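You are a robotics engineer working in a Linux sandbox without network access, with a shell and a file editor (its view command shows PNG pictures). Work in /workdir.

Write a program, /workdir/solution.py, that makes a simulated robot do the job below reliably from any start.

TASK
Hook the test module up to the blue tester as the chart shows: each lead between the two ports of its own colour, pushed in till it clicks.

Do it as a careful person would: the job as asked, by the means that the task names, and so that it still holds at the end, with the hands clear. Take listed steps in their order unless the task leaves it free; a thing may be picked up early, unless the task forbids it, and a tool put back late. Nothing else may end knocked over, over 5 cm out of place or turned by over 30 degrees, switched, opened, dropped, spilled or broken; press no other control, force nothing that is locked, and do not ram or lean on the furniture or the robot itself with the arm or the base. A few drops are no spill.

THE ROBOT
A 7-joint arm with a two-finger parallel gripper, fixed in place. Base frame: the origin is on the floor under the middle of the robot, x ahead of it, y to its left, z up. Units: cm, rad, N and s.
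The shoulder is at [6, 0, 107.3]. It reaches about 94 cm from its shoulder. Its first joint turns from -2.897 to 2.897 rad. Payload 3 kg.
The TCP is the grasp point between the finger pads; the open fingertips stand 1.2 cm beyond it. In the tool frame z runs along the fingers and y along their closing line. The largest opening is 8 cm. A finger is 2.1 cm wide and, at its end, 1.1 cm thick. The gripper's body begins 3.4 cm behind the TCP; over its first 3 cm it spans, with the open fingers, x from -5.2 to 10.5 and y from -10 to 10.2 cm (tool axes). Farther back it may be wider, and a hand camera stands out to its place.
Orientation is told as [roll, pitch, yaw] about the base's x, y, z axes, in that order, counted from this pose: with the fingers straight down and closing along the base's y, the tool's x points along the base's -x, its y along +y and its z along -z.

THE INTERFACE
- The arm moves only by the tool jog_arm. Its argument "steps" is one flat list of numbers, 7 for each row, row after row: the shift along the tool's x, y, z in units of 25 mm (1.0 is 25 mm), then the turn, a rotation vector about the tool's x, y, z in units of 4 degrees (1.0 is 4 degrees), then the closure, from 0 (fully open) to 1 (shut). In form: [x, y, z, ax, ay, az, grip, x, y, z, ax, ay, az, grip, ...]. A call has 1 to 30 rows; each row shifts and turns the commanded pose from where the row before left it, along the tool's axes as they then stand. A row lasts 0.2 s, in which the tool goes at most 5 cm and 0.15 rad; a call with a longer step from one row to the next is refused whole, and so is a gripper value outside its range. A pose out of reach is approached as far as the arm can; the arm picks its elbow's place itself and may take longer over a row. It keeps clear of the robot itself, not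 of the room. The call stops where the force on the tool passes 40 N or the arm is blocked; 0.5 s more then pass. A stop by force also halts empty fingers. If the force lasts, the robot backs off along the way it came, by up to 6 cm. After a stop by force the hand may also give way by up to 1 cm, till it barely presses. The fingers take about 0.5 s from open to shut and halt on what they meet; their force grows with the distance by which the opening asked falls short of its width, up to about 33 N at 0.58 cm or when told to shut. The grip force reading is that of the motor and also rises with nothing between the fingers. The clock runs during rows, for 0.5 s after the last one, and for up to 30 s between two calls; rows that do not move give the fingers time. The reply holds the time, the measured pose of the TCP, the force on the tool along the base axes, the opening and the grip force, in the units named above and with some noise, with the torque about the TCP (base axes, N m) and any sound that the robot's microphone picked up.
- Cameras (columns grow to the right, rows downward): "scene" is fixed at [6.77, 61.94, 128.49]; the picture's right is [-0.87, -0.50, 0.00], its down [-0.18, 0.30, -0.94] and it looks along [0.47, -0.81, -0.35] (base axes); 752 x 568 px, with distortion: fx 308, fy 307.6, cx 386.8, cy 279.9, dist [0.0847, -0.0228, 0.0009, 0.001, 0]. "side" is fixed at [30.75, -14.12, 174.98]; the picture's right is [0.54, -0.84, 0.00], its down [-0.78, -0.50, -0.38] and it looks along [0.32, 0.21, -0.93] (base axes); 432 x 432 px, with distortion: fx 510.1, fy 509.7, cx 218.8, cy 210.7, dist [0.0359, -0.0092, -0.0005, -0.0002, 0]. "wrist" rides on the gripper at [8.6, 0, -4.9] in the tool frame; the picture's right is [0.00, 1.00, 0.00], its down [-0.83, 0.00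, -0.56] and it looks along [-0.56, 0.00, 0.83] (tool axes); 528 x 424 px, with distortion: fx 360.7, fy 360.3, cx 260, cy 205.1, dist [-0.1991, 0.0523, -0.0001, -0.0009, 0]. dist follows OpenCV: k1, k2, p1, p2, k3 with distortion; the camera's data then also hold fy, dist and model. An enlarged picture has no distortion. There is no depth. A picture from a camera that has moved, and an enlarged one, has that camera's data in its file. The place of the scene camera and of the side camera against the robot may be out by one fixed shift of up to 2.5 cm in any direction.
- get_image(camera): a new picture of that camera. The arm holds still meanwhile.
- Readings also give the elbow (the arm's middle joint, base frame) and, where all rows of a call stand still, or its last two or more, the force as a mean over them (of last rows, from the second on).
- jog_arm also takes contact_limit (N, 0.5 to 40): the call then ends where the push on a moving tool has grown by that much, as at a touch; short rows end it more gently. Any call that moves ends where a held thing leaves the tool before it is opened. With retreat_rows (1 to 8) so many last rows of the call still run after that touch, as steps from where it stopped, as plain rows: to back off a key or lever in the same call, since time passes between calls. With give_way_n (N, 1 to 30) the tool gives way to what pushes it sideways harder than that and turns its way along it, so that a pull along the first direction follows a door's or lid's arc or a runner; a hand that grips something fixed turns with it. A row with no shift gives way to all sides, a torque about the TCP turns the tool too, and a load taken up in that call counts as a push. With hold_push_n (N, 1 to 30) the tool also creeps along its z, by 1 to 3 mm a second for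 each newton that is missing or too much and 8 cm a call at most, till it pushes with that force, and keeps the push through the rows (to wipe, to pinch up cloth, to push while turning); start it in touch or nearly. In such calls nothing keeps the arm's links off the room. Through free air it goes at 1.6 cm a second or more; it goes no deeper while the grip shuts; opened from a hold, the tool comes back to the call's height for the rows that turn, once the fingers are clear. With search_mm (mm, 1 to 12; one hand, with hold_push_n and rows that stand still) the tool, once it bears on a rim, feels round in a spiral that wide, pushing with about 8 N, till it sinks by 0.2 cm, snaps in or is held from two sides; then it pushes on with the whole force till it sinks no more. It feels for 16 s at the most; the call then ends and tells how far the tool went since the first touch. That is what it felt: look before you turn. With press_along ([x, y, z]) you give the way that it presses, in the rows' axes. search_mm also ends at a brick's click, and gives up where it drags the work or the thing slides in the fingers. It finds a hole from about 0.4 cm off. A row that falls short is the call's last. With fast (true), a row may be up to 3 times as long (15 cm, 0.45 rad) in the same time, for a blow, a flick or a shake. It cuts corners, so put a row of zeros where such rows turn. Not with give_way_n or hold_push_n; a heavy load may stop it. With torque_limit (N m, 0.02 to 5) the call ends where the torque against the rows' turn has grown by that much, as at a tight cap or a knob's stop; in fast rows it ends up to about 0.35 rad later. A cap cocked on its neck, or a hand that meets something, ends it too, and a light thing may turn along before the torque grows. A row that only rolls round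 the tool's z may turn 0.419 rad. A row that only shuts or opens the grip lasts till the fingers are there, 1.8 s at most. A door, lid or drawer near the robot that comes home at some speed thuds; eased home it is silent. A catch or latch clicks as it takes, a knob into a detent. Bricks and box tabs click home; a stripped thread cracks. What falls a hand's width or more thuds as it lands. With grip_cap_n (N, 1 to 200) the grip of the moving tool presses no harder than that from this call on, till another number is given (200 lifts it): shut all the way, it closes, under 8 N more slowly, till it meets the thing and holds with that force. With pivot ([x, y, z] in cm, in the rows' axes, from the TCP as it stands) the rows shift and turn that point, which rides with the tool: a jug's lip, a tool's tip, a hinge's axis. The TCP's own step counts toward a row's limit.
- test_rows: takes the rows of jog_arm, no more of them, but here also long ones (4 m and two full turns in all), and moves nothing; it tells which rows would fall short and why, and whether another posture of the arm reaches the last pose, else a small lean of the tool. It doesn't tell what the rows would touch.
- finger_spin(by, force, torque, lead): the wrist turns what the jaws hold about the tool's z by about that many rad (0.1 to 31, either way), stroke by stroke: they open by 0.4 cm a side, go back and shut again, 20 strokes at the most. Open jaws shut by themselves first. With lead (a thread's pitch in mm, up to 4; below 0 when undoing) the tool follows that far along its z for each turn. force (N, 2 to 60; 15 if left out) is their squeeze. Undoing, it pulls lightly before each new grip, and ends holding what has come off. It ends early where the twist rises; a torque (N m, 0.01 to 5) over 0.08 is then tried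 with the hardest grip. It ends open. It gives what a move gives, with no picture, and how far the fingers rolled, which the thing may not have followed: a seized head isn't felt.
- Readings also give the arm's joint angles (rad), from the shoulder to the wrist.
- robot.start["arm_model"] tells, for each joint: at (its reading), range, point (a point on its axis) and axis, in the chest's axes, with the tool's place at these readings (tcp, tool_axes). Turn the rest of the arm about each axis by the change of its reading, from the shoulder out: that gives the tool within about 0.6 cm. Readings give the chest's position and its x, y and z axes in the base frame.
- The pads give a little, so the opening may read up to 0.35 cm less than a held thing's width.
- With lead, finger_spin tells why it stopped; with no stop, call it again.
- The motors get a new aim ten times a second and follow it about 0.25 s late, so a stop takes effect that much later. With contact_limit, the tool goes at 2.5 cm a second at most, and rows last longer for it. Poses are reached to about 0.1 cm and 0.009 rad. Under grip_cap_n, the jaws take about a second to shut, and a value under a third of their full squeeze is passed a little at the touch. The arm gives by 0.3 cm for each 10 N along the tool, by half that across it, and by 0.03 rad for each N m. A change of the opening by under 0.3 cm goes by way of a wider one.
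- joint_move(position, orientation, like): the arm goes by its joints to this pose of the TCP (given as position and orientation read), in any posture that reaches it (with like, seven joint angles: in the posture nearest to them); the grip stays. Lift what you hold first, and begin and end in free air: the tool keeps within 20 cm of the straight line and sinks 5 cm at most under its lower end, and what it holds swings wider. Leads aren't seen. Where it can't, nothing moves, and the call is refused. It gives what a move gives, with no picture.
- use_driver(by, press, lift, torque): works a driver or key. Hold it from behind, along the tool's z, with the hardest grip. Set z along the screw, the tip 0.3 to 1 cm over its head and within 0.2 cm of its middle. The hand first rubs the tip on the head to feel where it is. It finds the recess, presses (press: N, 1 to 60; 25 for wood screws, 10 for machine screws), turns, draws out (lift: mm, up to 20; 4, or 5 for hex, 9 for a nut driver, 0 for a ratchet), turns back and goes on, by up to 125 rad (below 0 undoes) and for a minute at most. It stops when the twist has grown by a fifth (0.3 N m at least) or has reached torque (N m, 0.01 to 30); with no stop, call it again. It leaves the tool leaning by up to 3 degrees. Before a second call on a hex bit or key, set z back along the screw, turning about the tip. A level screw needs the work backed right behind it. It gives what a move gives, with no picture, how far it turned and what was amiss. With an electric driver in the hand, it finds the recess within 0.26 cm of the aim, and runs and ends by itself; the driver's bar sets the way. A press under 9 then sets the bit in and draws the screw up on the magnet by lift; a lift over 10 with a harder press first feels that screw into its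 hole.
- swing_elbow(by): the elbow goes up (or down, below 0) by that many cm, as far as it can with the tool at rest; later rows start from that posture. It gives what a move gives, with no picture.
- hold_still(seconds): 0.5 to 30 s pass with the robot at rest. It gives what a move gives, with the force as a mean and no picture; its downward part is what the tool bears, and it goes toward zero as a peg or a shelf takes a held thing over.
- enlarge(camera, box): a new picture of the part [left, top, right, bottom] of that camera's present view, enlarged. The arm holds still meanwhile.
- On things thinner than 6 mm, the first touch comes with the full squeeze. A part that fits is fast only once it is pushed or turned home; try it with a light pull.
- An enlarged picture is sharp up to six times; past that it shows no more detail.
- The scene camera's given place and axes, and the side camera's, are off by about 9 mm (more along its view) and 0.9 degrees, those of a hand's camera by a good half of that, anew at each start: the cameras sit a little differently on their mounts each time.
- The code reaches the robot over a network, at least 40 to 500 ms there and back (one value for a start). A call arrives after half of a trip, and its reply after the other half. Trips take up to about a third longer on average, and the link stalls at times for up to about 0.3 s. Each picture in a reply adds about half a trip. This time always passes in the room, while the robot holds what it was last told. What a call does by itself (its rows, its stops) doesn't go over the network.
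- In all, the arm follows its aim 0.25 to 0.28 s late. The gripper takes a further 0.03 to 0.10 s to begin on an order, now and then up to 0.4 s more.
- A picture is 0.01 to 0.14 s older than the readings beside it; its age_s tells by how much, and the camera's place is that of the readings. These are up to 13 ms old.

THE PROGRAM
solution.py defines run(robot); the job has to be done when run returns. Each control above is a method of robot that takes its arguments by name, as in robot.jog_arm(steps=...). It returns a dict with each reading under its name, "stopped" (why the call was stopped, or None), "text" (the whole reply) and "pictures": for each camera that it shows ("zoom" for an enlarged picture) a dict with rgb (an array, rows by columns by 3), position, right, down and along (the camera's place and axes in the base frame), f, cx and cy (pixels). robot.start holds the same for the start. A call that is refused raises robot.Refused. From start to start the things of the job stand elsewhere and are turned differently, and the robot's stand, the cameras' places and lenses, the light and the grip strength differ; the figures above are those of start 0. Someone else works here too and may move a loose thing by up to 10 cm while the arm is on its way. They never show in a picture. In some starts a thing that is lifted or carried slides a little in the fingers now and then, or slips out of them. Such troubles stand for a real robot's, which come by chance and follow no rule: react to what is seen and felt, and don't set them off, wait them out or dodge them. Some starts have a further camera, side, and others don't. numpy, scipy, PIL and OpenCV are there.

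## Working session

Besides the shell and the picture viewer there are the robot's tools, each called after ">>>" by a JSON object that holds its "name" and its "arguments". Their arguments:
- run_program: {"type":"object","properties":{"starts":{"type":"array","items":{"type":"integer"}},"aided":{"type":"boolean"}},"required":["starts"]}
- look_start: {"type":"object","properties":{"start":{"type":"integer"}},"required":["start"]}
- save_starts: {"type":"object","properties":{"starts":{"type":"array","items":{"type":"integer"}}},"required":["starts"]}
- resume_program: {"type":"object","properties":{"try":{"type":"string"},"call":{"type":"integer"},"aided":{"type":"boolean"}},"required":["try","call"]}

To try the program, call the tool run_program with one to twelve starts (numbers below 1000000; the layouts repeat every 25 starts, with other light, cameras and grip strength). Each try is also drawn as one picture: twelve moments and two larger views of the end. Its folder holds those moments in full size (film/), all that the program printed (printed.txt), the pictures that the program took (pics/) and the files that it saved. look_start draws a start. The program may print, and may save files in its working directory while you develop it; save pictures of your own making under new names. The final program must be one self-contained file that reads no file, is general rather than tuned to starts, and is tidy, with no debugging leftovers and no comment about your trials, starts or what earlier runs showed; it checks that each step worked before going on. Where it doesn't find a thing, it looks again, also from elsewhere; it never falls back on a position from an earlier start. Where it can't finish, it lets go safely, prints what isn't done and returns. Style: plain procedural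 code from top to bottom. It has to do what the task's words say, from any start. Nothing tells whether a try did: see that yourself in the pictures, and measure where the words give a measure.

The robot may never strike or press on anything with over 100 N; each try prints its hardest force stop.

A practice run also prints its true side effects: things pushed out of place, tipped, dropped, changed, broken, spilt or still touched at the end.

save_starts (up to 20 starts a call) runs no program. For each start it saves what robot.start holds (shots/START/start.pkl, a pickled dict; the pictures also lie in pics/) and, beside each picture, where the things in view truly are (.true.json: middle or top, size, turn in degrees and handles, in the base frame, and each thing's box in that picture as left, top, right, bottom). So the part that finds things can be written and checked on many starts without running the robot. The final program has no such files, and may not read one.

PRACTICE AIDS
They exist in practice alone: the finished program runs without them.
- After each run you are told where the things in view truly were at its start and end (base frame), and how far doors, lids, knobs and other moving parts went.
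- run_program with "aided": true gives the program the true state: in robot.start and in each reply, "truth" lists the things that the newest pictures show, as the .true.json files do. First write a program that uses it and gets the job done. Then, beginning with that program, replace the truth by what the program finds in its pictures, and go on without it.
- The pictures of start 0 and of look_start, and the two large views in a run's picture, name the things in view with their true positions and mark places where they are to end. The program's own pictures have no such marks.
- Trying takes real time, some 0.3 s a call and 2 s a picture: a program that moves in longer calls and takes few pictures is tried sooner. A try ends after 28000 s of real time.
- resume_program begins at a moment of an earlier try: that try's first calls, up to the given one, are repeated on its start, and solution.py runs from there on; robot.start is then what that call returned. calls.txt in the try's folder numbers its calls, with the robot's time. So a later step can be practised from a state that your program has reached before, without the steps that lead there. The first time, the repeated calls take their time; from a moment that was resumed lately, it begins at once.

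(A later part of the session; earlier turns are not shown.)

```bash
cd /workdir; cat dev/p2.py
```

```text
# ---------------------------------------------------------------- finding the plugs

def sample(image, pixels):
    """Values of an image at fractional (column, row) places; 0 outside it."""
    return ndimage.map_coordinates(image, [pixels[..., 1], pixels[..., 0]], order=1, mode="constant")


def make_plug(colour, middle, heading, rise=0.0, in_port=False):
    return SimpleNamespace(colour=colour, middle=np.array(middle, float), heading=heading, rise=rise,
                           in_port=in_port, seen=True, covered=False)


def plug_points(plug, points):
    return plug.middle + np.array(points, float) @ frame(plug.heading, plug.rise).T


def seated_plug(job, kind, colour):
    box = job.boxes[kind]
    plug = make_plug(colour, port_place(box, colour) - BODY_LENGTH / 2 * ahead(box.heading), box.heading, in_port=True)
    plug.port = (kind, colour)
    return plug


def ports_in_use(job, colour):
    return [port_place(box, colour) for box in job.boxes.values() if (box.kind, colour) in job.seated]


def plug_block(plug):
    """A plug with its pin and boot as a block: (middle, axes, low corner, high corner)."""
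    radius = BODY_RADIUS[plug.colour]
    tail = BOOT_LENGTH + 0.7 * plug.in_port
    return (plug.middle, frame(plug.heading), np.array([-BODY_LENGTH / 2 - tail, -radius, -radius]),
            np.array([BODY_LENGTH / 2 + PIN_LENGTH[plug.colour], radius, radius]))


def body_and_pin(plug):
    """A loose plug as two blocks; its boot gives way and is left out."""
    middle, axes, low, high = plug_block(plug)
    return [(middle, axes, low + [0.8, 0.0, 0.0], np.r_[BODY_LENGTH / 2, high[1:]]),
            (middle, axes, np.array([0.0, -0.45, -0.3]), np.array([high[0], 0.45, 0.3]))]


def box_block(box):
    size = BOX_KINDS[box.kind]
    return (box.middle, frame(box.heading), np.array([0.0, -size["width"] / 2, -PORT_HEIGHT]),
            np.array([size["depth"], size["width"] / 2, size["height"] - PORT_HEIGHT]))


def fixed_blocks(job):
    """The boxes and the plugs that sit in them."""
    return [box_block(box) for box in job.boxes.values()] + [plug_block(seated_plug(job, *port)) for port in job.seated]


def body_corners(colour):
    turn = np.radians(np.arange(22.5, 360, 45))
    radius = BODY_RADIUS[colour] / np.cos(np.radians(22.5))
    half = BODY_LENGTH / 2
    rings = ((-half, 0.76), (-half + 0.3, 1.0), (half - 0.1, 1.0), (half, 0.92))
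    return np.array([[x, radius * scale * np.cos(a), radius * scale * np.sin(a)] for x, scale in rings for a in turn])


def outline_edges(job, view, plug, reach):
    """Points on the outline of a plug's body, each with its outward normal in the picture and
    the pixel within `reach` where its colour ends; also the share of points that found one."""
    corners = body_corners(plug.colour)
    pixels = project(view, job.mount, plug_points(plug, corners))
    hull = cv2.convexHull(pixels.astype(np.float32), returnPoints=False)[:, 0]
    scale = view.lens[0, 0] / np.linalg.norm(plug.middle - view.place)
    points, normals = [], []
    for a, b in zip(hull, np.roll(hull, -1)):
        edge = pixels[b] - pixels[a]
        normal = np.array([edge[1], -edge[0]]) / (np.linalg.norm(edge) + 1e-9)
        normal *= np.sign(normal @ (pixels[a] - pixels.mean(0)))
        count = int(np.linalg.norm(edge) / scale / 0.2 + 0.5)
        for share in (np.arange(count) + 0.5) / max(count, 1):
            points.append(corners[a] + share * (corners[b] - corners[a]))
            normals.append(normal)
    if not points:
        return np.zeros((0, 3)), np.zeros((0, 2)), np.zeros((0, 2)), 0.0
    points, normals = np.array(points), np.array(normals)
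    spots = project(view, job.mount, plug_points(plug, points))
    tail = project(view, job.mount, plug_points(plug, [[-BODY_LENGTH / 2 - x, 0, 0] for x in (0.1, 0.5, 1.0, 1.6)]))
    open_side = np.linalg.norm(spots[:, None] - tail, axis=2).min(1) > 0.68 * scale
    if plug.in_port:
        open_side &= points[:, 0] < 0.7
    points, normals, spots = points[open_side], normals[open_side], spots[open_side]
    offsets = np.linspace(-1, 1, 25) * max(reach * scale, 2.0)
    profile = sample(view.maps[plug.colour], spots[:, None] + offsets[:, None] * normals[:, None]) - 0.5
    falls = (profile[:, :-1] > 0) & (profile[:, 1:] <= 0)
    nearest = np.where(falls, np.abs(offsets[:-1] + offsets[1:]), np.inf).argmin(1)
    each = np.arange(len(spots))
    inner, outer = profile[each, nearest], profile[each, nearest + 1]
    depth = offsets[nearest] + (offsets[1] - offsets[0]) * inner / np.maximum(inner - outer, 1e-6)
    edges = spots + depth[:, None] * normals
    rows, columns = view.bench.shape
    found = falls.any(1) & (edges > 1.5).all(1) & (edges < [columns - 2.5, rows - 2.5]).all(1)
    share = np.sum(found & (np.abs(depth) < 0.1 * scale + 0.7)) / max(len(spots), 1)
    return points[found], normals[found], edges[found], share


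def fit_plug(job, views, guess, slack=(5.0, 5.0, 0.02, 90.0, 0.3)):
    """Fit a plug's body to its outline in the pictures.

    `slack` says how far it may well be from the guess: ahead, left, up, in heading and in rise.
    The result's quality is the share of its outline that lies on an edge, in the worst picture.
    """
    axes = frame(guess.heading)

    def moved(values):
        return make_plug(guess.colour, guess.middle + axes @ values[:3], guess.heading + values[3],
                         guess.rise + values[4], guess.in_port)

    def errors(values):
        plug = moved(values)
        parts = [values / slack]
        for view, (points, normals, edges, _) in zip(views, found):
            gap = np.sum((project(view, job.mount, plug_points(plug, points)) - edges) * normals, axis=1)
            gap *= np.linalg.norm(guess.middle - view.place) / view.lens[0, 0] / 0.08
            parts.append(0.5 * gap / (1 + gap * gap) ** 0.3)
        return np.concatenate(parts)

    values = np.zeros(5)
    for reach in (0.8, 0.6, 0.4, 0.25):
        found = [outline_edges(job, view, moved(values), reach) for view in views]
        values = least_squares(errors, values, x_scale=[0.1, 0.1, 0.1, 3, 3], max_nfev=6).x
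    plug = moved(values)
    plug.quality = min(outline_edges(job, view, plug, 0.25)[3] for view in views)
    return plug


def fit_lying_plug(job, views, guess):
    """Fit a plug on the bench to two close pictures; it counts as level unless a tipped pose fits clearly better."""
    fits = []
    for rise in (0.0, -15.0, -30.0):
        radius, (cos, sin) = BODY_RADIUS[guess.colour], np.abs(frame(0.0, rise)[::2, 0])
        middle = np.r_[guess.middle[:2], job.bench + radius * cos + BODY_LENGTH / 2 * sin]
        start = make_plug(guess.colour, middle, guess.heading, rise)
        fits.append(fit_plug(job, views, start, (2.0, 2.0, 0.15, 20.0, 5.0)))
        if not rise and abs(fits[0].middle[2] - middle[2]) < 0.17 and abs(fits[0].rise) < 6.0:
            fits = [fit_plug(job, views, start, (2.0, 2.0, 0.01, 20.0, 0.05))]
    return max(fits, key=lambda fit: fit.quality + 0.15 * (fit is fits[0]))


def port_is_empty(job, view, port):
    """Whether the picture shows the whole ring of this port, or the bench where the rear of its plug would be."""
    body = [[x, y, 0.0] for x in (-1.4, -0.9, -0.4) for y in (-0.4, 0.0, 0.4)]
    pixels = project(view, job.mount, plug_points(seated_plug(job, *port), body))
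    rings = [(match.kind, match.colour) for match in match_discs(job, view, 0.4)]
    return port in rings or sample(view.bench, pixels).mean() > 0.5


def is_home(job, view, home):
    """Whether the picture shows a plug where it would be if pushed fully into its port."""
    plug = fit_plug(job, [view], home, (1.0, 0.1, 0.1, 1.0, 1.0))
    print(f'  check {home.port[0][0]}-{home.colour} q{plug.quality:.2f} out {(home.middle - plug.middle) @ ahead(home.heading):.2f}')  # DBG
    return plug.quality > 0.75 and -0.4 < (home.middle - plug.middle) @ ahead(home.heading) < 0.3


def find_plug_standing_out(job, views, home):
    """A plug that the pictures show part way out of its port, or drooping from it; else None."""
    guesses = [make_plug(home.colour, plug_points(home, [-0.6, 0.0, -0.035 * rise]), home.heading, rise, True)
               for rise in (0.0, 15.0, 30.0)]
    plug = max((fit_plug(job, views[-3:], guess, (1.0, 1.0, 1.0, 15.0, 15.0)) for guess in guesses),
               key=lambda fit: fit.quality)
    plug.port = home.port
    print(f'  doubt {home.port} q{plug.quality:.2f} {((plug.middle - home.middle) @ frame(home.heading)).round(2)} h{plug.heading - home.heading:.0f} r{plug.rise:.0f}')  # DBG
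    return plug if plug.quality > 0.6 and np.linalg.norm(plug.middle - home.middle) > 0.35 else None


def locate_port(job, view, kind, colour):
    """Where a picture shows a port of a box that has slid a little, by the plug in it or else by its ring; or None."""
    box = job.boxes[kind]
    if (kind, colour) in job.seated:
        home = seated_plug(job, kind, colour)
        guesses = [make_plug(colour, plug_points(home, [x, 0.0, 0.0]), box.heading, in_port=True)
                   for x in (0.0, 0.7, 1.4)]
        plug = max((fit_plug(job, [view], guess, (1.0, 1.0, 0.02, 5.0, 0.5)) for guess in guesses),
                   key=lambda fit: fit.quality)
        return plug.middle + BODY_LENGTH / 2 * ahead(box.heading) if plug.quality > 0.7 else None
    for match in match_discs(job, view, 3.0):
        if (match.kind, match.colour) == (kind, colour):
            place, (line,) = sight_lines(view, job.mount, [match.middle])
            return place + line * (box.middle[2] - place[2]) / line[2]
    return None


def find_box_again(job, kind):
    """Measure a box anew that may have slid."""
    box = job.boxes[kind]
    offsets = [BOX_KINDS[kind]["ports"][colour] for colour in BRIGHT_COLOURS]
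    for left, tilt in ((0, -10), (5, -4), (-5, -4), (0, -16), (0, 4)):
        view = look_at(job, box.middle + left * leftward(box.heading), box.heading, tilt, 32.0, travel)
        places = [view and locate_port(job, view, kind, colour) for colour in BRIGHT_COLOURS]
        print('  again', [p if p is None else ((p - port_place(box, c)) @ frame(box.heading)).round(2) for p, c in zip(places, BRIGHT_COLOURS)])  # DBG
        if all(place is not None for place in places):
            slope, middle = np.polyfit(offsets, places, 1)
            if np.abs(places - middle - np.outer(offsets, slope)).max() < 0.3:
                update_box(job, SimpleNamespace(kind=kind, middle=middle, heading=heading_of(slope) - 90.0), 0.3)
                return


def tail_evidence(job, view, plug):
    """How much the picture shows a boot and a lead behind this plug rather than in front of it."""
    evidence = 0.0
    for way in (-1, 1):
        def seen(image, distances, height):
            points = [[way * (BODY_LENGTH / 2 + x), y, height] for x in distances for y in (-0.2, 0.0, 0.2)]
            return sample(image, project(view, job.mount, plug_points(plug, points))).reshape(-1, 3)
        evidence -= way * (seen(view.maps["black"], (0.5, 0.7, 0.9), 0.35).mean()
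                           + seen(view.maps[plug.colour], (1.5, 1.9, 2.3), 0.0).max(1).mean())
    return evidence


def clear_of_boxes(job, view):
    """Mask of the pixels that look downward and meet neither a box nor a seated plug."""
    height, width = view.bench.shape
    rows, columns = np.mgrid[0:height:2, 0:width:2]
    place, lines = sight_lines(view, job.mount, np.c_[columns.ravel(), rows.ravel()])
    clear = lines[:, 2] < -0.1
    for middle, axes, low, high in fixed_blocks(job):
        start, way = (place - middle) @ axes, lines @ axes + 1e-9
        first, second = (low - 0.2 - start) / way, (high + 0.2 - start) / way
        enter, leave = np.minimum(first, second).max(1), np.maximum(first, second).min(1)
        clear &= (enter >= leave) | (leave <= 0)
    return cv2.resize(clear.reshape(rows.shape).astype(np.uint8), (width, height), interpolation=cv2.INTER_NEAREST)


def open_bench(job, view):
    """Mask of the pixels that show the bench top or something loose on it."""
    outlines = cv2.findContours(cv2.erode((view.bench > 0.5).astype(np.uint8), np.ones((5, 5), np.uint8)),
                                cv2.RETR_EXTERNAL, cv2.CHAIN_APPROX_SIMPLE)[0]
    outlines = [outline for outline in outlines if cv2.contourArea(outline) > 600]
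    mask = np.zeros(view.bench.shape, np.uint8)
    if outlines:
        cv2.fillConvexPoly(mask, cv2.convexHull(np.vstack(outlines)), 1)
    for side in (-1, 1):
        finger = [[x, side * (view.opening / 2 + y), z] for x in (-1.4, 1.4)
                  for y, z in ((-0.3, 1.5), (1.5, 1.5), (-0.3, -3.4), (3.0, -3.4))]
        pixels = project(view, job.mount, view.tcp + np.array(finger) @ view.tool.T)
        cv2.fillConvexPoly(mask, cv2.convexHull(pixels.astype(np.int32)), 0)
    return mask & clear_of_boxes(job, view)


def map_points(job, height):
    """The cells of the bench map, which lies in front of the boxes, as places in the room."""
    forward, left = np.meshgrid(np.arange(-48, 16, MAP_CELL), np.arange(-66, 66, MAP_CELL), indexing="ij")
    return job.centre + forward[..., None] * ahead(job.heading) + left[..., None] * leftward(job.heading) + height * UP


def map_cells(job, points):
    local = (np.array(points) - job.centre) @ frame(job.heading)
    return np.stack([local[..., 1] + 66, local[..., 0] + 48], axis=-1) / MAP_CELL


def on_map(job, image, points):
    return sample(image, map_cells(job, points))


def flatten(job, view, height):
    """The picture's colour maps, and how well each cell is seen, laid on a level plane."""
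    points = map_points(job, height)
    pixels = project(view, job.mount, points).astype(np.float32)
    layers = {name: cv2.remap(image.astype(np.float32) * view.usable, pixels, None, cv2.INTER_LINEAR)
              for name, image in {**view.leads, "bench": view.bench, "seen": view.usable}.items()}
    offset = points - view.place
    distance = np.linalg.norm(offset, axis=2)
    layers["seen"] = (layers["seen"] > 0.99) * (offset @ view.axes[:, 2] > 0.6 * distance) / distance
    return layers


def is_covered(job, view, plug):
    """Whether a lead of another colour lies across the plug's body or pin."""
    radius = BODY_RADIUS[plug.colour]
    top = [[x, y, radius] for x in np.arange(-1.3, 1.4, 0.2) for y in (-0.3, 0.0, 0.3)]
    pixels = project(view, job.mount, plug_points(plug, top))
    own = sample(view.maps[plug.colour], pixels)
    other = np.max([sample(view.maps[colour], pixels) for colour in COLOURS if colour != plug.colour], axis=0)
    return bool(np.sum((own < 0.4) & (other > 0.6)) >= 4)


def find_plugs(job, view, colours):
    """The loose plugs of these colours that one picture shows."""
    layers = flatten(job, view, 1.0)
    points = map_points(job, 1.0)
    plugs = []
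    for colour in colours:
        solid = ((layers[colour] > 0.5) & (layers["seen"] > 0)).astype(np.uint8)
        bridged = cv2.morphologyEx(solid, cv2.MORPH_CLOSE, cv2.getStructuringElement(cv2.MORPH_ELLIPSE, (9, 9)))
        solid |= bridged & (layers["bench"] < 0.5)
        thickness = cv2.distanceTransform(solid, cv2.DIST_L2, 5) * MAP_CELL
        cores, count = ndimage.label(thickness > 0.62 * BODY_RADIUS[colour] + 0.05)
        for core in range(1, count + 1):
            cells = points[cores == core]
            if not 12 <= len(cells) <= 600:
                continue
            middle = cells.mean(0)
            middle[2] = job.bench + BODY_RADIUS[colour]
            longest = heading_of(np.linalg.svd(cells - cells.mean(0), full_matrices=False)[2][0])
            fits = []
            for turns in ((0, 180), (45, 90, 135, 225, 270, 315)):
                if not any(fit.quality > 0.7 for fit in fits):
                    fits += [fit_plug(job, [view], make_plug(colour, middle, longest + turn)) for turn in turns]
            for fit in fits:
                fit.tail = tail_evidence(job, view, fit)
            plug = max(fits, key=lambda fit: fit.quality + 0.25 * fit.tail)
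            if plug.quality > 0.5 and plug.tail > 0:
                plug.score = plug.quality + 0.25 * plug.tail - 0.005 * np.linalg.norm(plug.middle - view.place)
                plug.covered = is_covered(job, view, plug)
                plugs.append(plug)
    return plugs


def map_hanging_leads(job, views, colour):
    """Map of where a lead may hang in the air on its way down from a port."""
    ground = map_points(job, 0.0)[::2, ::2]
    hanging = np.zeros(ground.shape[:2], np.float32)
    ports = ports_in_use(job, colour)
    if ports:
        distance = np.min([np.linalg.norm((ground - port)[..., :2], axis=2) for port in ports], axis=0)
        for height in np.arange(1.0, 5.3, 0.5):
            near = (distance < 27.0 - 3.2 * height) & (distance > 12.0 - 3.0 * height)
            shown, denied = 0.0, 0.0
            for view in views:
                pixels = project(view, job.mount, ground[near] + height * UP)
                usable = sample(view.usable, pixels)
                shown = np.maximum(shown, usable * sample(view.leads[colour], pixels))
                denied = np.maximum(denied, usable * sample(view.bare, pixels))
            hanging[near] = np.maximum(hanging[near], shown * (1 - denied))
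    hanging = cv2.morphologyEx(hanging, cv2.MORPH_CLOSE, np.ones((3, 3)))
    return cv2.resize(hanging, job.map["seen"].shape[::-1])


def map_others(maps):
    """For each colour, the maps of all other colours merged into one."""
    return {colour: np.max([maps[other] for other in COLOURS if other != colour], axis=0) for colour in COLOURS}


def read_bench(job, views):
    """Merge pictures into maps of the leads and a list of the loose plugs; returns whether all were found."""
    wanted = {colour: sum((kind, colour) not in job.seated for kind in BOX_KINDS) for colour in COLOURS}
    for view in views:
        if not hasattr(view, "plugs"):
            view.usable = open_bench(job, view).astype(np.float32)
            view.leads = {**view.maps, "black": cv2.morphologyEx(view.maps["black"], cv2.MORPH_OPEN, np.ones((3, 3)))}
            view.bare = cv2.erode(view.bench.astype(np.float32), np.ones((3, 3)))
            view.flat = flatten(job, view, 0.3)
            view.plugs = find_plugs(job, view, [colour for colour in COLOURS if wanted[colour]])
    nearest = np.argmax([view.flat["seen"] for view in views], axis=0)
    job.map = {name: np.choose(nearest, [view.flat[name] for view in views]) for name in views[0].flat}
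    hanging = {colour: map_hanging_leads(job, views, colour) for colour in COLOURS}
    job.others_lying, job.others_hanging = map_others(job.map), map_others(hanging)
    top = np.zeros(job.map["seen"].shape, np.uint8)
    cv2.fillConvexPoly(top, cv2.convexHull(cv2.findNonZero((job.map["seen"] > 0).astype(np.uint8))), 1)
    job.inland = cv2.distanceTransform(top, cv2.DIST_L2, 5) * MAP_CELL
    job.plugs = []
    for plug in sorted((plug for view in views for plug in view.plugs), key=lambda plug: -plug.score):
        same = [other for other in job.plugs if other.colour == plug.colour]
        if len(same) < wanted[plug.colour] and all(np.linalg.norm(other.middle - plug.middle) > 2.0 for other in same):
            job.plugs.append(plug)
    return len(job.plugs) == sum(wanted.values())


def map_box_feet(job):
    """Map of the strip along the front of each box, where a lead is lost in its shadow."""
    feet = np.zeros(job.inland.shape, np.uint8)
    for box in job.boxes.values():
        half = BOX_KINDS[box.kind]["width"] / 2
        ends = map_cells(job, box.middle + np.array([[-0.4, -half, 0.0], [-0.4, half, 0.0]]) @ frame(box.heading).T)
        cv2.line(feet, *ends.round().astype(int).tolist(), 1, 4)
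    return feet


def cheapest_path(costs, start, goal):
    """The (column, row) cells on the cheapest way across a grid of costs."""
    flat, width = costs.ravel(), costs.shape[1]
    steps = {1: 1.0, width - 1: 1.4, width: 1.0, width + 1: 1.4}
    graph = sparse.diags([(flat[:-step] + flat[step:]) * length for step, length in steps.items()], list(steps))
    first, last = (np.ravel_multi_index(np.round(cell[::-1]).astype(int), costs.shape, mode="clip")
                   for cell in (start, goal))
    onward = dijkstra(graph.tocsr(), directed=False, indices=last, return_predecessors=True)[1]
    path = [first]
    while path[-1] != last:
        path.append(onward[path[-1]])
    return np.stack(np.unravel_index(path, costs.shape)[::-1], axis=1)


def boot_end(plug):
    return plug.middle - (BODY_LENGTH / 2 + BOOT_LENGTH) * ahead(plug.heading)


def trace_lead(job, plug):
    """Places one cm apart along the lead, from a plug's boot on, each with the lead's heading there.

    The lead is taken to run to its other end along its own colour or, failing that, where it may be hidden:
    over the edge of the bench, under something else, at the foot of a box or in the air below a port.
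    """
    points = map_points(job, plug.middle[2] - job.bench)[::2, ::2]
    own = cv2.GaussianBlur(job.map[plug.colour], (0, 0), 1.0)[::2, ::2]
    own[np.linalg.norm(points - plug.middle, axis=2) < BODY_LENGTH / 2] = 0.0
    hidden = np.max([1.0 - job.map["bench"], map_box_feet(job), 6.0 * (job.inland < 0.3)], axis=0)[::2, ::2]
    anchors = ports_in_use(job, plug.colour)
    for anchor in anchors:
        hidden[np.linalg.norm(points - anchor, axis=2) < 14.0] = 1.0
    ends = anchors + [boot_end(other) for other in job.plugs if other.colour == plug.colour and other is not plug]
    start = boot_end(plug) - 0.3 * ahead(plug.heading)
    goal = ends[0] if ends else job.centre
    cells = cheapest_path(1.0 / (0.02 + own ** 2 + 0.04 * hidden), *map_cells(job, [start, goal]) / 2)
    line = ndimage.gaussian_filter1d(points[cells[:, 1], cells[:, 0]], 2.0, axis=0, mode="nearest")
    line = np.vstack([boot_end(plug), line])
    along = np.r_[0.0, np.cumsum(np.linalg.norm(np.diff(line, axis=0), axis=1))]
    marks = np.arange(0.0, np.clip(along[-1], 2.0, 45.0))
    places = np.stack([np.interp(marks, along, part) for part in line.T], axis=1)
    return [(place, heading_of(way)) for place, way in zip(places, np.gradient(places, axis=0))]


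def guess_plug(job, colour):
    """A stand-in for a plug that is out of sight, put where its lead was seen last, or None."""
    lead = cv2.dilate(job.map[colour], np.ones((3, 3)))[::3, ::3] > 0.5
    pieces, count = ndimage.label(cv2.dilate(lead.astype(np.uint8), np.ones((7, 7))))
    if not count:
        return None
    near = pieces == np.bincount(pieces[lead]).argmax()
    lead &= near
    points = map_points(job, BODY_RADIUS[colour])[::3, ::3]
    other_ends = [plug.middle for plug in job.plugs if plug.colour == colour] + ports_in_use(job, colour)
    distance = np.where(lead, np.linalg.norm(points - (other_ends + [job.centre])[0], axis=2), np.inf)
    reached, steps = distance == distance.min(), np.zeros(lead.shape)
    for _ in range(300):
        steps += ~reached
        reached = ndimage.binary_dilation(reached, mask=near)
    end, before = (points[lead & (steps >= steps[lead].max() - span)].mean(0) for span in (2, 14))
    heading = heading_of(end - before)
    plug = make_plug(colour, end - BODY_LENGTH / 2 * ahead(heading), heading)
    plug.seen = False
    return plug
```

```bash
cd /workdir; sed -n 1,480p dev/p3.py
```

```text
# ---------------------------------------------------------------- room for the hand

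@functools.lru_cache(maxsize=None)
def hand_points(opening):
    """Points over the surface of the fingers, their slides, the gripper's body and the camera, in tool axes."""
    fingers = [[x, side * (opening / 2 + share * (1.6 - 0.42 * z)), z]
               for side in (-1, 1) for x in (-1.05, 0.0, 1.05) for share in (0.0, 1.0) for z in (1.2, 0.3, -0.6, -2.0)]
    fingers += [[x, side * (opening / 2 + y), -2.6]
                for side in (-1, 1) for x in (-1.1, 0.0, 1.1) for y in (3.8, 5.0, 6.2)]
    body = [[x, y, z] for x, z, half in HAND_EDGES for y in np.linspace(-half, half, 2 * int(half / 1.6) + 3)]
    return np.array(fingers + body)


def clearance(points, blocks):
    """The least gap between points and blocks; a block counts as reaching down to the bench."""
    if not blocks:
        return np.inf
    middles, axes, lows, highs = (np.array(part) for part in zip(*blocks))
    local = (points[None] - middles[:, None]) @ axes
    outside = np.maximum(lows[:, None] - local, local - highs[:, None])
    outside[..., 2] = local[..., 2] - highs[:, None, 2]
    deepest = np.maximum(np.maximum(outside[..., 0], outside[..., 1]), outside[..., 2]).min()
    if deepest <= 0:
        return float(deepest)
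    outside = np.maximum(outside, 0.0)
    return float(np.sqrt(np.einsum("bpi,bpi->bp", outside, outside).min()))


def gap_to_boxes(job, place):
    return clearance(np.r_[place[:2], job.bench][None], [box_block(box) for box in job.boxes.values()])


def gap_to_edge(job, place):
    return on_map(job, job.inland, [place])[0]


def hangs_over_edge(job, plug):
    return not plug.seen and gap_to_edge(job, plug.middle) < 4.0


def other_plugs(job, plug):
    return [other for other in job.plugs if other.port != plug.port]


def plug_blocks(plugs):
    return [block for plug in plugs if plug.seen for block in body_and_pin(plug)]


def way_is_clear(job, poses, points, margin=0.5):
    """Whether points that ride with the tool pass the boxes and seated plugs along these poses."""
    blocks = fixed_blocks(job)
    for (start, first), (end, last) in zip(poses, poses[1:]):
        turn = Rotation.from_matrix(first.T @ last).as_rotvec()
        count = int(np.linalg.norm(end - start) / 1.5 + np.linalg.norm(turn) / 0.12) + 2
        for share in np.linspace(0.0, 1.0, count):
            axes = first @ cv2.Rodrigues(turn * share)[0]
            if clearance(start + share * (end - start) + points @ axes.T, blocks) < margin:
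                return False
    return True


def in_reach(job, poses):
    return all(posture_for(job, *pose) is not None for pose in poses)


def times_failed(job, position, axes):
    """How often the hand has already come down in vain at about this pose."""
    return sum(np.linalg.norm(position - place) < 1.6 and np.trace(axes.T @ turn) > 2.96 for place, turn in job.failed)


# ---------------------------------------------------------------- planning

def nominal_hold(colour, tilt, behind):
    """Where the middle of a plug sits in the tool's axes when it was picked up from the bench."""
    depth = 1.2 * np.cos(np.radians(tilt)) + 1.05 * np.sin(np.radians(tilt)) + TIP_GAP - BODY_RADIUS[colour]
    return hand_axes(0.0, tilt).T @ [behind, 0.0, -depth]


def plan_seating(job, port, tilt, held):
    """The hand's pose with a held plug home in its port, rolled about the plug as far as room demands.

    More room is asked for at a port where a push has already been in vain.
    """
    kind, colour = port
    box = job.boxes[kind]
    middle = seated_plug(job, kind, colour).middle
    blocks = [box_block(other) for other in job.boxes.values() if other is not box]
    blocks += [plug_block(seated_plug(job, *other)) for other in job.seated - {port}]
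    seatings = []
    for lean in range(-36, 37, 3):
        axes = hand_axes(box.heading, tilt, lean)
        position = middle - axes @ held
        points = position + hand_points(2 * BODY_RADIUS[colour] + 0.6) @ axes.T
        room = min(clearance(points, blocks) - 0.5 * min(job.vain_pushes[port], 2),
                   clearance(points, [box_block(box)]) + 0.4, points[:, 2].min() - job.bench - 0.3)
        cost = 0.02 * abs(lean) + 3.0 * max(0.0, 0.7 - room)
        seatings.append(SimpleNamespace(position=position, axes=axes, cost=cost))
        seatings[-1].lean, seatings[-1].room = lean, room  # DBG
    return min(seatings, key=lambda seating: seating.cost)


def port_grips(kind):
    """(cost, tilt, behind) of the grips for a box; only a well tilted hand clears the tall tester."""
    return ((0.0, 30.0, 0.8),) if kind == "tester" else ((0.0, 20.0, 0.6), (0.3, 30.0, 0.8), (0.3, 10.0, 0.6))


def make_grip(part, cost, turn, tilt, behind, square=False):
    """A way to hold a plug by its "body", "boot" or "lead", `behind` its middle and with the hand at `turn` to it.

    A `square` grip has to sit on two flats of the body.
    """
    return SimpleNamespace(part=part, cost=cost, turn=turn, tilt=tilt, behind=behind, square=square)


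def plugging_grips(job, plug):
    """Grips with which a plug can be pushed home."""
    grips = []
    for cost, tilt, behind in port_grips(plug.port[0]):
        seating = plan_seating(job, plug.port, tilt, nominal_hold(plug.colour, tilt, behind))
        cost += seating.cost + 3.0 * (posture_for(job, seating.position, seating.axes) is None)
        grips += [make_grip("body", cost + 0.07 * abs(turn), turn, tilt, behind, True) for turn in (0, -8, 8, -16, 16)]
    least = min(grip.cost for grip in grips)
    for grip in grips:
        grip.cost -= least
    return [grip for grip in grips if grip.cost < 1.8]


def shifting_grips(job, plug):
    """Grips that are good enough to lay a plug down somewhere else.

    Shutting the fingers turns a plug or bends a lead, so the hand may stand well askew to keep off a box.
    """
    places = [index for index in range(3, min(len(plug.lead), 32), 2)
              if all(np.linalg.norm(plug.lead[index][0] - port) > 15.0 for port in ports_in_use(job, plug.colour))]
    grips = []
    for turn, flip, tilt in itertools.product((0, -15, 15, -30, 30, -45, 45, -60, 60), (0, 180), (4.0, 17.0, 27.0)):
        cost = 0.015 * tilt + flip / 400
        grips += [make_grip("lead", 1.6 * cost + 0.0002 * turn ** 2 + 0.9 + 0.1 * index, turn + flip, tilt,
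                            BODY_LENGTH / 2 + BOOT_LENGTH + index) for index in places]
        cost += 0.0007 * turn ** 2
        if plug.seen and abs(turn) < 50:
            grips.append(make_grip("body", cost, turn + flip, tilt, 0.0))
        if plug.seen and abs(turn) < 20:
            grips += [make_grip("body", cost + 0.25, turn + flip, tilt, behind) for behind in (0.8, -0.8)]
            grips += [make_grip("boot", cost + 1.0, turn + flip, tilt, 3.4)] * (tilt < 20)
    return grips


def lead_beyond(plug, behind):
    """The traced lead from this far behind the plug's middle on."""
    return plug.lead[max(0, round(behind - BODY_LENGTH / 2 - BOOT_LENGTH)):]


def try_grip(job, plug, grip, spare, around, margin):
    """The grasp that a grip gives with `spare` room between the fingers, with its cost; None if it does not fit."""
    fixed, loose, raised = around
    radius = dict(body=BODY_RADIUS[plug.colour], boot=0.5, lead=0.45)[grip.part]
    skew = wrap(2 * grip.turn) / 2
    opening = round(2 * radius / np.cos(np.radians(skew)) + 2.1 * np.tan(np.radians(abs(skew))) + spare, 1)
    if grip.part == "lead":
        place, heading = lead_beyond(plug, grip.behind)[0]
        position, heading, tips = np.array(place), heading + 180.0, job.bench
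        axes = hand_axes(heading + grip.turn, grip.tilt)
        loose = loose + plug_blocks([plug])
    else:
        position, heading = plug_points(plug, [-grip.behind, 0.0, 0.0]), plug.heading
        tips = max(position[2] - BODY_RADIUS[plug.colour], job.bench) + TIP_GAP - 0.15 * (grip.part == "boot")
        axes = hand_axes(heading + grip.turn, min(grip.tilt + plug.rise * np.cos(np.radians(grip.turn)), 33.0))
    points = hand_points(opening) @ axes.T
    position[2] = tips - points[:, 2].min()
    room = min(clearance(points + position, fixed) - 0.3, clearance(points + position, loose))
    if room < margin:
        return None
    swept = position + np.array([[x, side * y, 1.2] for x in (-1.3, -0.6, 0.0, 0.6, 1.2) for side in (-1, 1)
                                 for y in np.linspace(radius, opening / 2 + 1.2, 8)]) @ axes.T
    under = position + np.array([[x, side * (opening / 2 + y), 1.2] for x in (-0.8, 0.0, 0.6, 1.1) for side in (-1, 1)
                                 for y in (-0.1, 0.3, 0.7, 1.1)]) @ axes.T
    beside = np.abs((raised - position - 1.2 * axes[:, 2]) @ frame(heading + grip.turn)[:, :2])
    pinch = ramp(beside[beside[:, 0] < 1.6, 1].min(initial=np.inf), opening / 2 + 1.0, opening / 2 + 0.6)
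    lying = on_map(job, job.others_lying[plug.colour], swept).mean()
    hanging = on_map(job, job.others_hanging[plug.colour], swept).mean()
    cost = (grip.cost + 0.3 * (spare < 1.0) + 0.8 * max(0.0, 0.6 - room) + 2.5 * times_failed(job, position, axes)
            + (60.0 if grip.part == "lead" or plug.covered else 8.0) * lying + 40.0 * hanging + 3.5 * pinch
            + 20.0 * (grip.part == "lead") * on_map(job, job.map[plug.colour], under).mean()
            + 0.2 * max(0.0, 4.0 - gap_to_edge(job, position)) * (grip.part == "lead"))
    return SimpleNamespace(cost=cost, position=position, axes=axes, opening=opening, plug=plug, grip=grip,
                           heading=heading + skew)


def plan_grasp(job, plug, grips, alone=False, margin=0.1):
    """The cheapest of these grips that has room, or None; `alone` takes any and ignores other loose plugs.

    Just behind its plug a lead is raised off the bench, so that the fingers would pinch it too.
    """
    others = [] if alone else other_plugs(job, plug)
    raised = np.reshape([place for other in others for place, _ in other.lead[:8]], (-1, 3))
    around = (fixed_blocks(job), plug_blocks(others), raised)
    best, unreachable = None, 0
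    for grip, spare in itertools.product(sorted(grips, key=lambda grip: grip.cost), (1.8, 0.9)):
        if unreachable > 60 or best and (alone or grip.cost >= best.cost):
            break
        grasp = try_grip(job, plug, grip, spare, around, margin)
        if grasp and (best is None or grasp.cost < best.cost):
            if in_reach(job, [(grasp.position + height * UP, grasp.axes) for height in (0.0, 9.0)]):
                best, best.grips = grasp, grips
            else:
                unreachable += 1
    return best


def plan_port_grasp(job, plug):
    """The grasp on a plug that is in its port."""
    grasps = []
    for _, tilt, behind in port_grips(plug.port[0]):
        seating = plan_seating(job, plug.port, tilt, nominal_hold(plug.colour, tilt, behind))
        grasps.append(SimpleNamespace(cost=seating.cost, axes=seating.axes, heading=job.boxes[plug.port[0]].heading,
                                      position=seating.position + plug.middle - seated_plug(job, *plug.port).middle,
                                      opening=2 * BODY_RADIUS[plug.colour] + 1.4, plug=plug,
                                      grip=make_grip("body", 0.0, 0, tilt, behind)))
    return min(grasps, key=lambda grasp: grasp.cost)


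def wrist_can_turn(grasp, position, axes):
    """Whether the last joint gets from the grasp to this pose the short way round."""
    return abs(wrist_angle(grasp.position, grasp.axes) - wrist_angle(position, axes)) < 175.0


def must_wait(port, other):
    """Whether a port has to be filled after another one."""
    return PORT_ORDER.index(other) < PORT_ORDER.index(port) and (other[0] == port[0] or other == PORT_ORDER[0])


def is_waiting(job, plug):
    return any(must_wait(plug.port, port) for port in PORT_ORDER if port not in job.seated)


def outward_of(job, port, places):
    """How far places lie to the outer side of a port."""
    box = job.boxes[port[0]]
    outward = leftward(box.heading) * np.sign((box.middle - job.centre) @ leftward(box.heading))
    return (places - port_place(box, port[1])) @ outward


def map_free_room(job, colour):
    """Map of how far each cell is from the leads of other colours and from the edge of the bench."""
    taken = (job.others_lying[colour] > 0.5) | (job.others_hanging[colour] > 0.5) | (job.inland < 2.0)
    return cv2.distanceTransform((~taken).astype(np.uint8), cv2.DIST_L2, 5) * MAP_CELL


def map_crowding(job, plug):
    """Map of how much it would hinder the other loose plugs to lay this one, or its lead, on each cell."""
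    crowding = np.zeros(job.inland.shape, np.float32)
    for other in other_plugs(job, plug):
        first = must_wait(plug.port, other.port)
        layer = np.zeros_like(crowding)
        lead = [place for place, _ in other.lead]
        for places, radius, weight in ((lead[:22 * first], 2.0, 0.35), (other.zone, 4.6, 0.4),
                                       (lead[:13], 2.0, 0.7 if first else 0.3), (other.zone, 3.2, 1.0)):
            for column, row in map_cells(job, np.reshape(places, (-1, 3))).round().astype(int).tolist():
                cv2.circle(layer, (column, row), round(radius / MAP_CELL), weight, -1)
        crowding += layer * (1.0 if first else 0.5 if is_waiting(job, plug) else 0.3)
    return crowding


def bow_between(start, outward, tails, way, length):
    """Points along leads of this length that leave their start `outward` and arrive at each tail along `way`."""
    share = np.linspace(0.0, 1.0, 18)[:, None, None]
    arm = np.full((len(tails), 1), 24.0)
    for step in (12.0, 6.0, 3.0, 1.5, 0.0):
        points = ((1 - share) ** 2 * ((1 + 2 * share) * start + 3 * share * arm * outward)
                  + share ** 2 * ((3 - 2 * share) * tails - 3 * (1 - share) * arm * way))
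        arm += step * np.sign(length - np.linalg.norm(np.diff(points, axis=0), axis=2).sum(0))[:, None]
    return points


def rate_lead(job, grasp, tails, heading, straight):
    """The cost of ending the curved part of a held lead at each of these tails, and points along that part.

    A lead whose other end is loose should not be pulled, least of all if that draws this end in
    between the ports. One that waits with its other end in a port is best drawn out, as slack would
    bow against the boxes or over the edge of the bench.
    """
    plug = grasp.plug
    anchors, waiting = ports_in_use(job, plug.colour), is_waiting(job, plug)
    lead = lead_beyond(plug, straight)[:18]
    root = lead[-1][0] if len(lead) > 6 else grasp.position - 16.0 * ahead(plug.lead[-1][1] + 180.0)
    span = np.linalg.norm(lead[0][0] - root) if len(lead) > 6 else 14.0
    direct = root + np.linspace(1.0, 0.2, 6)[:, None, None] * (tails - root)
    if anchors and waiting:
        root = anchors[0] - 11.0 * ahead(job.heading) - PORT_HEIGHT * UP
    back = tails - root
    distance = np.linalg.norm(back, axis=1)
    costs = 0.02 * np.abs(wrap(np.degrees(np.arctan2(back[:, 1], back[:, 0])) - heading))
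    if anchors:
        outward = -ahead(job.heading)
        course = bow_between(anchors[0] + (BODY_LENGTH + BOOT_LENGTH) * outward, outward, tails, ahead(heading),
                             LEAD_LENGTH + 2.0 - straight)
        slack = LEAD_LENGTH - straight - np.linalg.norm(tails - anchors[0], axis=1)
        costs += np.where(slack > 4.0, 0.5 * ramp(on_map(job, job.inland, course), 3.0, 0.0).sum(0), np.inf)
        if waiting:
            costs += 0.15 * np.abs(slack - 9.0)
        else:
            costs += np.maximum(0.05 * (distance - span), 0.15 * (span - distance))
        return costs, np.vstack([course[-7:], direct])
    inner = any(other.colour == plug.colour and outward_of(job, other.port, other.middle) < 5.0
                for other in other_plugs(job, plug))
    costs += np.maximum((0.8 if inner else 0.3) * (distance - span), 0.08 * (span - distance))
    return costs, tails - np.arange(0.0, 15.0, 2.5)[:, None, None] * back / distance[:, None]


def rate_rests(job, grasp):
    """Free places for a held plug as (cost, middle, heading), the best first.

    A plug has to lie well away from the edge of the bench, or its lead pulls it over. One for the tester
    should not point away from the robot close by it, where the wrist cannot tilt far enough to pick it up.
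    """
    plug = grasp.plug
    free, crowding = map_free_room(job, plug.colour), map_crowding(job, plug)
    straight = max(6.0, grasp.grip.behind + 2.0)
    safe = 9.0 if grasp.grip.part == "lead" else 7.0
    spots = map_points(job, BODY_RADIUS[plug.colour])[::8, ::8].reshape(-1, 3)
    moved = np.linalg.norm(spots - plug.middle, axis=1)
    spots = spots[(moved >= 3.0 * plug.ready) & (moved < 32.0) & (on_map(job, free, spots) > 1.2)]
    outward = (spots - SHOULDER) * [1.0, 1.0, 0.0]
    radius = np.linalg.norm(outward, axis=1)
    place_costs = (0.06 * np.abs(np.linalg.norm(spots - plug.middle, axis=1) - 5.0)
                   + 0.4 * np.maximum(0.0, np.abs(radius - 57.0) - 16.0)
                   + 0.3 * np.maximum(0.0, 1.0 - outward_of(job, plug.port, spots)) * is_waiting(job, plug))
    rests = []
    for heading in job.boxes[plug.port[0]].heading + np.arange(-100.0, 101.0, 20.0):
        way = ahead(heading)
        gaps = np.min([on_map(job, free, spots + x * way) for x in (-2.5, -0.7, 1.5)], axis=0)
        tails = spots - straight * way
        inland = np.minimum(on_map(job, job.inland, spots), on_map(job, job.inland, spots + 4.0 * way) + 2.0)
        tail_inland = on_map(job, job.inland, tails - 4.0 * way) + 2.0
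        lead_costs, course = rate_lead(job, grasp, tails, heading, straight)
        course = [*course, *(spots + x * way for x in np.arange(2.0, -straight, -2.0))]
        costs = (place_costs + lead_costs + np.maximum(0.0, 3.6 - gaps) + 0.8 * on_map(job, crowding, course).sum(0)
                 + 1.5 * np.maximum(0.0, safe - inland) + 0.3 * np.maximum(0.0, 9.0 - np.minimum(inland, tail_inland))
                 + 3.0 * (plug.port[0] == "tester") * ramp(radius, 57.0, 53.0) * ramp(outward @ way / radius, 0.5, 0.8))
        rests += [(costs[index], spots[index], heading) for index in np.flatnonzero((gaps > 1.2) & (costs < np.inf))]
    return sorted(rests, key=lambda rest: rest[0])


def plan_rest(job, grasp):
    """The hand's poses that lay a plug where it is easy to pick up again, or None.

    A plug that dangles from its lead is let down nose first and drawn straight.
    """
    plug, behind = grasp.plug, grasp.grip.behind
    fixed, loose = fixed_blocks(job), plug_blocks(other_plugs(job, plug))
    _, tilt, next_behind = port_grips(plug.port[0])[0]
    next_hand = hand_points(4.0) - nominal_hold(plug.colour, tilt, next_behind)
    height = np.clip(0.85 * behind, 9.0, 18.0) if grasp.grip.part == "lead" else 6.0
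    unreachable = 0
    for cost, middle, heading in rate_rests(job, grasp)[:3000]:
        next_axes = hand_axes(heading, tilt)
        next_points = middle + next_hand @ next_axes.T
        if clearance(next_points, fixed) < 1.2 or clearance(next_points * [1, 1, 0], fixed[:2]) < 2.0:
            continue
        position = np.r_[(middle - behind * ahead(heading))[:2], grasp.position[2] + 0.15]
        for draw in np.linspace(max(0.0, behind - 4.5), 0.0, 6):
            over = np.r_[(position + draw * ahead(heading))[:2], job.bench + height]
            if all(np.linalg.norm(over - port) < LEAD_LENGTH - behind - 1.0 for port in ports_in_use(job, plug.colour)):
                break
        axes = frame(heading - grasp.heading) @ grasp.axes
        points = position + hand_points(3.6) @ axes.T
        if (clearance(points, fixed) < 0.6 or clearance(np.vstack([points, next_points]), loose) < 0.1
                or not wrist_can_turn(grasp, position, axes)
                or not way_is_clear(job, [(over, axes), (position, axes)], hand_points(2.0))):
            continue
        if in_reach(job, [(position, axes), (over, axes), (middle + UP, next_axes), (middle + 9.0 * UP, next_axes)]):
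            return SimpleNamespace(cost=cost, over=over, position=position, axes=axes)
        unreachable += 1
        if unreachable > 40:
            break
    return None


def drag_risk(job, plug, other, behind=0.0):
    """From 0 to 1, how likely it is that lifting a plug from `behind` drags another whose lead lies across its own."""
    own = np.array([plug.middle] + [place for place, _ in plug.lead])
    along = np.arange(0.0, len(own) - 1, 0.2)
    own = np.stack([np.interp(along, range(len(own)), part) for part in own.T], axis=1)
    under = (on_map(job, job.map[other.colour], own) > 0.6) & (on_map(job, job.map[plug.colour], own) < 0.4)
    line = np.array(other.zone[:3] + [place for place, _ in other.lead[:27]])
    gaps = np.linalg.norm((own[:, None] - line)[..., :2], axis=2)
    risks = (1.0 - np.abs(along - behind) / 26.0) * (1.0 - gaps.argmin(1) / 30.0) * under * (gaps.min(1) < 1.2)
    return float(risks.max(initial=0.0)) * (other.colour != plug.colour)


def lifting_cost(job, plug, behind=0.0):
    """What it costs that lifting a plug may drag others along, at worst off the bench."""
    return sum(drag_risk(job, plug, other, behind) * (7.0 + 8.0 * ramp(gap_to_edge(job, other.middle), 18.0, 8.0))
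               for other in other_plugs(job, plug)) * (1.0 + behind / 20.0)


def plan_plugging(job, plug):
    grasp = plan_grasp(job, plug, plugging_grips(job, plug))
    box = job.boxes[plug.port[0]]
    if grasp is None or not wrist_can_turn(grasp, port_place(box, plug.colour), frame(box.heading)):
        return None
    grasp.cost += 3.0 * plug.covered + lifting_cost(job, plug)
    return grasp


def plan_shift(job, plug):
    """The grasp that is best for laying a plug down in a better place, or None."""
    kinds = collections.defaultdict(list)
    lifting = functools.lru_cache(maxsize=None)(lambda behind: lifting_cost(job, plug, behind))
    for grip in shifting_grips(job, plug):
        grip.cost += lifting(grip.behind * (grip.part == "lead"))
        kinds[abs(grip.turn) > 90, grip.part == "lead"].append(grip)
    grasps = filter(None, (plan_grasp(job, plug, grips) for grips in kinds.values()))
    best = None
    for grasp in sorted(grasps, key=lambda grasp: grasp.cost):
        rest = plan_rest(job, grasp) if best is None or grasp.cost < best.cost else None
        if rest and (best is None or grasp.cost + 0.3 * rest.cost < best.cost):
            best, best.cost = grasp, grasp.cost + 0.3 * rest.cost
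    return best


def plan_laying_out(job, plug):
    """A grasp on one end of a lead, with the poses that lift all of it and lay it along the boxes again; or None.

    The lead is drawn straight up from where it was seen last, so that its far plug does not catch on the bench.
    """
    if plug.in_port:
        grasps = [plan_port_grasp(job, plug)]
    else:
        grips = [grip for grip in shifting_grips(job, plug) if grip.behind < 9.0]
        grasps = [plan_grasp(job, plug, [grip for grip in grips if (abs(grip.turn) > 90) == flip])
                  for flip in (False, True)]
    lost = next(other for other in other_plugs(job, plug) if other.colour == plug.colour)
    heading = job.heading + 90.0 * np.sign((job.boxes[plug.port[0]].middle - job.centre) @ leftward(job.heading))
    way, free, high = ahead(heading), map_free_room(job, plug.colour), (LEAD_LENGTH + 8.0) * UP
    lines = []
    for back, out in itertools.product(np.arange(11.0, 23.0, 2.0), np.arange(16.0, 44.0, 3.0)):
        near = job.centre - back * ahead(job.heading) + out * way
        room = [[gap_to_edge(job, end) - 11.0, gap_to_boxes(job, end) - 11.0, on_map(job, free, [end])[0] - 5.0]
                for end in (near, near - 3.0 * way, near - LEAD_LENGTH * way)]
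        lines.append((-np.minimum(room, 0.0).sum() + 0.05 * abs(out - 28.0), near))
    grasps = sorted(filter(None, grasps), key=lambda grasp: grasp.cost)
    for grasp, inward in itertools.product(grasps, (-3.0, 3.0, 10.0)):
        axes = frame(heading - grasp.heading) @ grasp.axes
        upright = hand_axes(heading_of(axes[:, 1]) - 90.0, 0.0)
        low = (TIP_GAP - (hand_points(2.0) @ axes.T)[:, 2].min()) * UP
        lift = [(grasp.position + 25.0 * UP, grasp.axes),
                (lost.middle + inward * ahead(job.heading) + 4.0 * way + high, upright)]
        for cost, near in sorted(lines, key=lambda line: line[0])[:20 * in_reach(job, lift)]:
            poses = lift + [(near - (LEAD_LENGTH - 6.0) * way + high, upright),
                            (near + 8.0 * UP, axes), (near + low, axes)]
            if all(wrist_can_turn(grasp, *pose) for pose in poses) and in_reach(job, poses[2:]):
                grasp.cost, grasp.poses = grasp.cost + 0.2 * cost, poses
                return grasp
    return None


def rate_strokes(job, plug):
    """Ways to draw a plug's lead off the boxes, as (cost, place, its radius, way, across, length)."""
    fixed = fixed_blocks(job)
    box = min(job.boxes.values(), key=lambda box: clearance(plug.middle[None], [box_block(box)]))
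    line = np.vstack([plug_points(plug, [[x, 0.0, 0.0] for x in (2.2, 1.2, 0.2, -0.8, -1.8)]),
                      [place for place, _ in plug.lead[:36]]])
    line[:, 2] = job.bench
    hooks = [(1.0, -2, plug.heading, BODY_RADIUS[plug.colour])] * plug.seen
    hooks += [(0.08 * abs(index - 3), index, plug.lead[index][1], 0.28)
              for index in range(1, min(len(plug.lead), 30), 2)]
    strokes = []
    for (hook_cost, index, heading, radius), swing in itertools.product(hooks, (0, -30, 30, -60, 60)):
        place, way = line[index + 5], ahead(box.heading + 180.0 + swing)
        across = leftward(heading) * np.sign(leftward(heading) @ way)
        beyond = np.arange(len(line)) - index - 5
        follows = np.where(beyond < 0, np.maximum(0.3, 1.0 + beyond / 14.0), 1.0 - beyond / 12.0)
        reach = np.arange(-0.25, 14.0, 0.5)
        field = line[:, None] + reach[:, None] * way
        lying = on_map(job, job.others_lying[plug.colour], field) * np.where(beyond < 5, 1.0, 0.3)[:, None]
        for length in (2.5, 4.0, 5.5, 7.5, 10.0):
```

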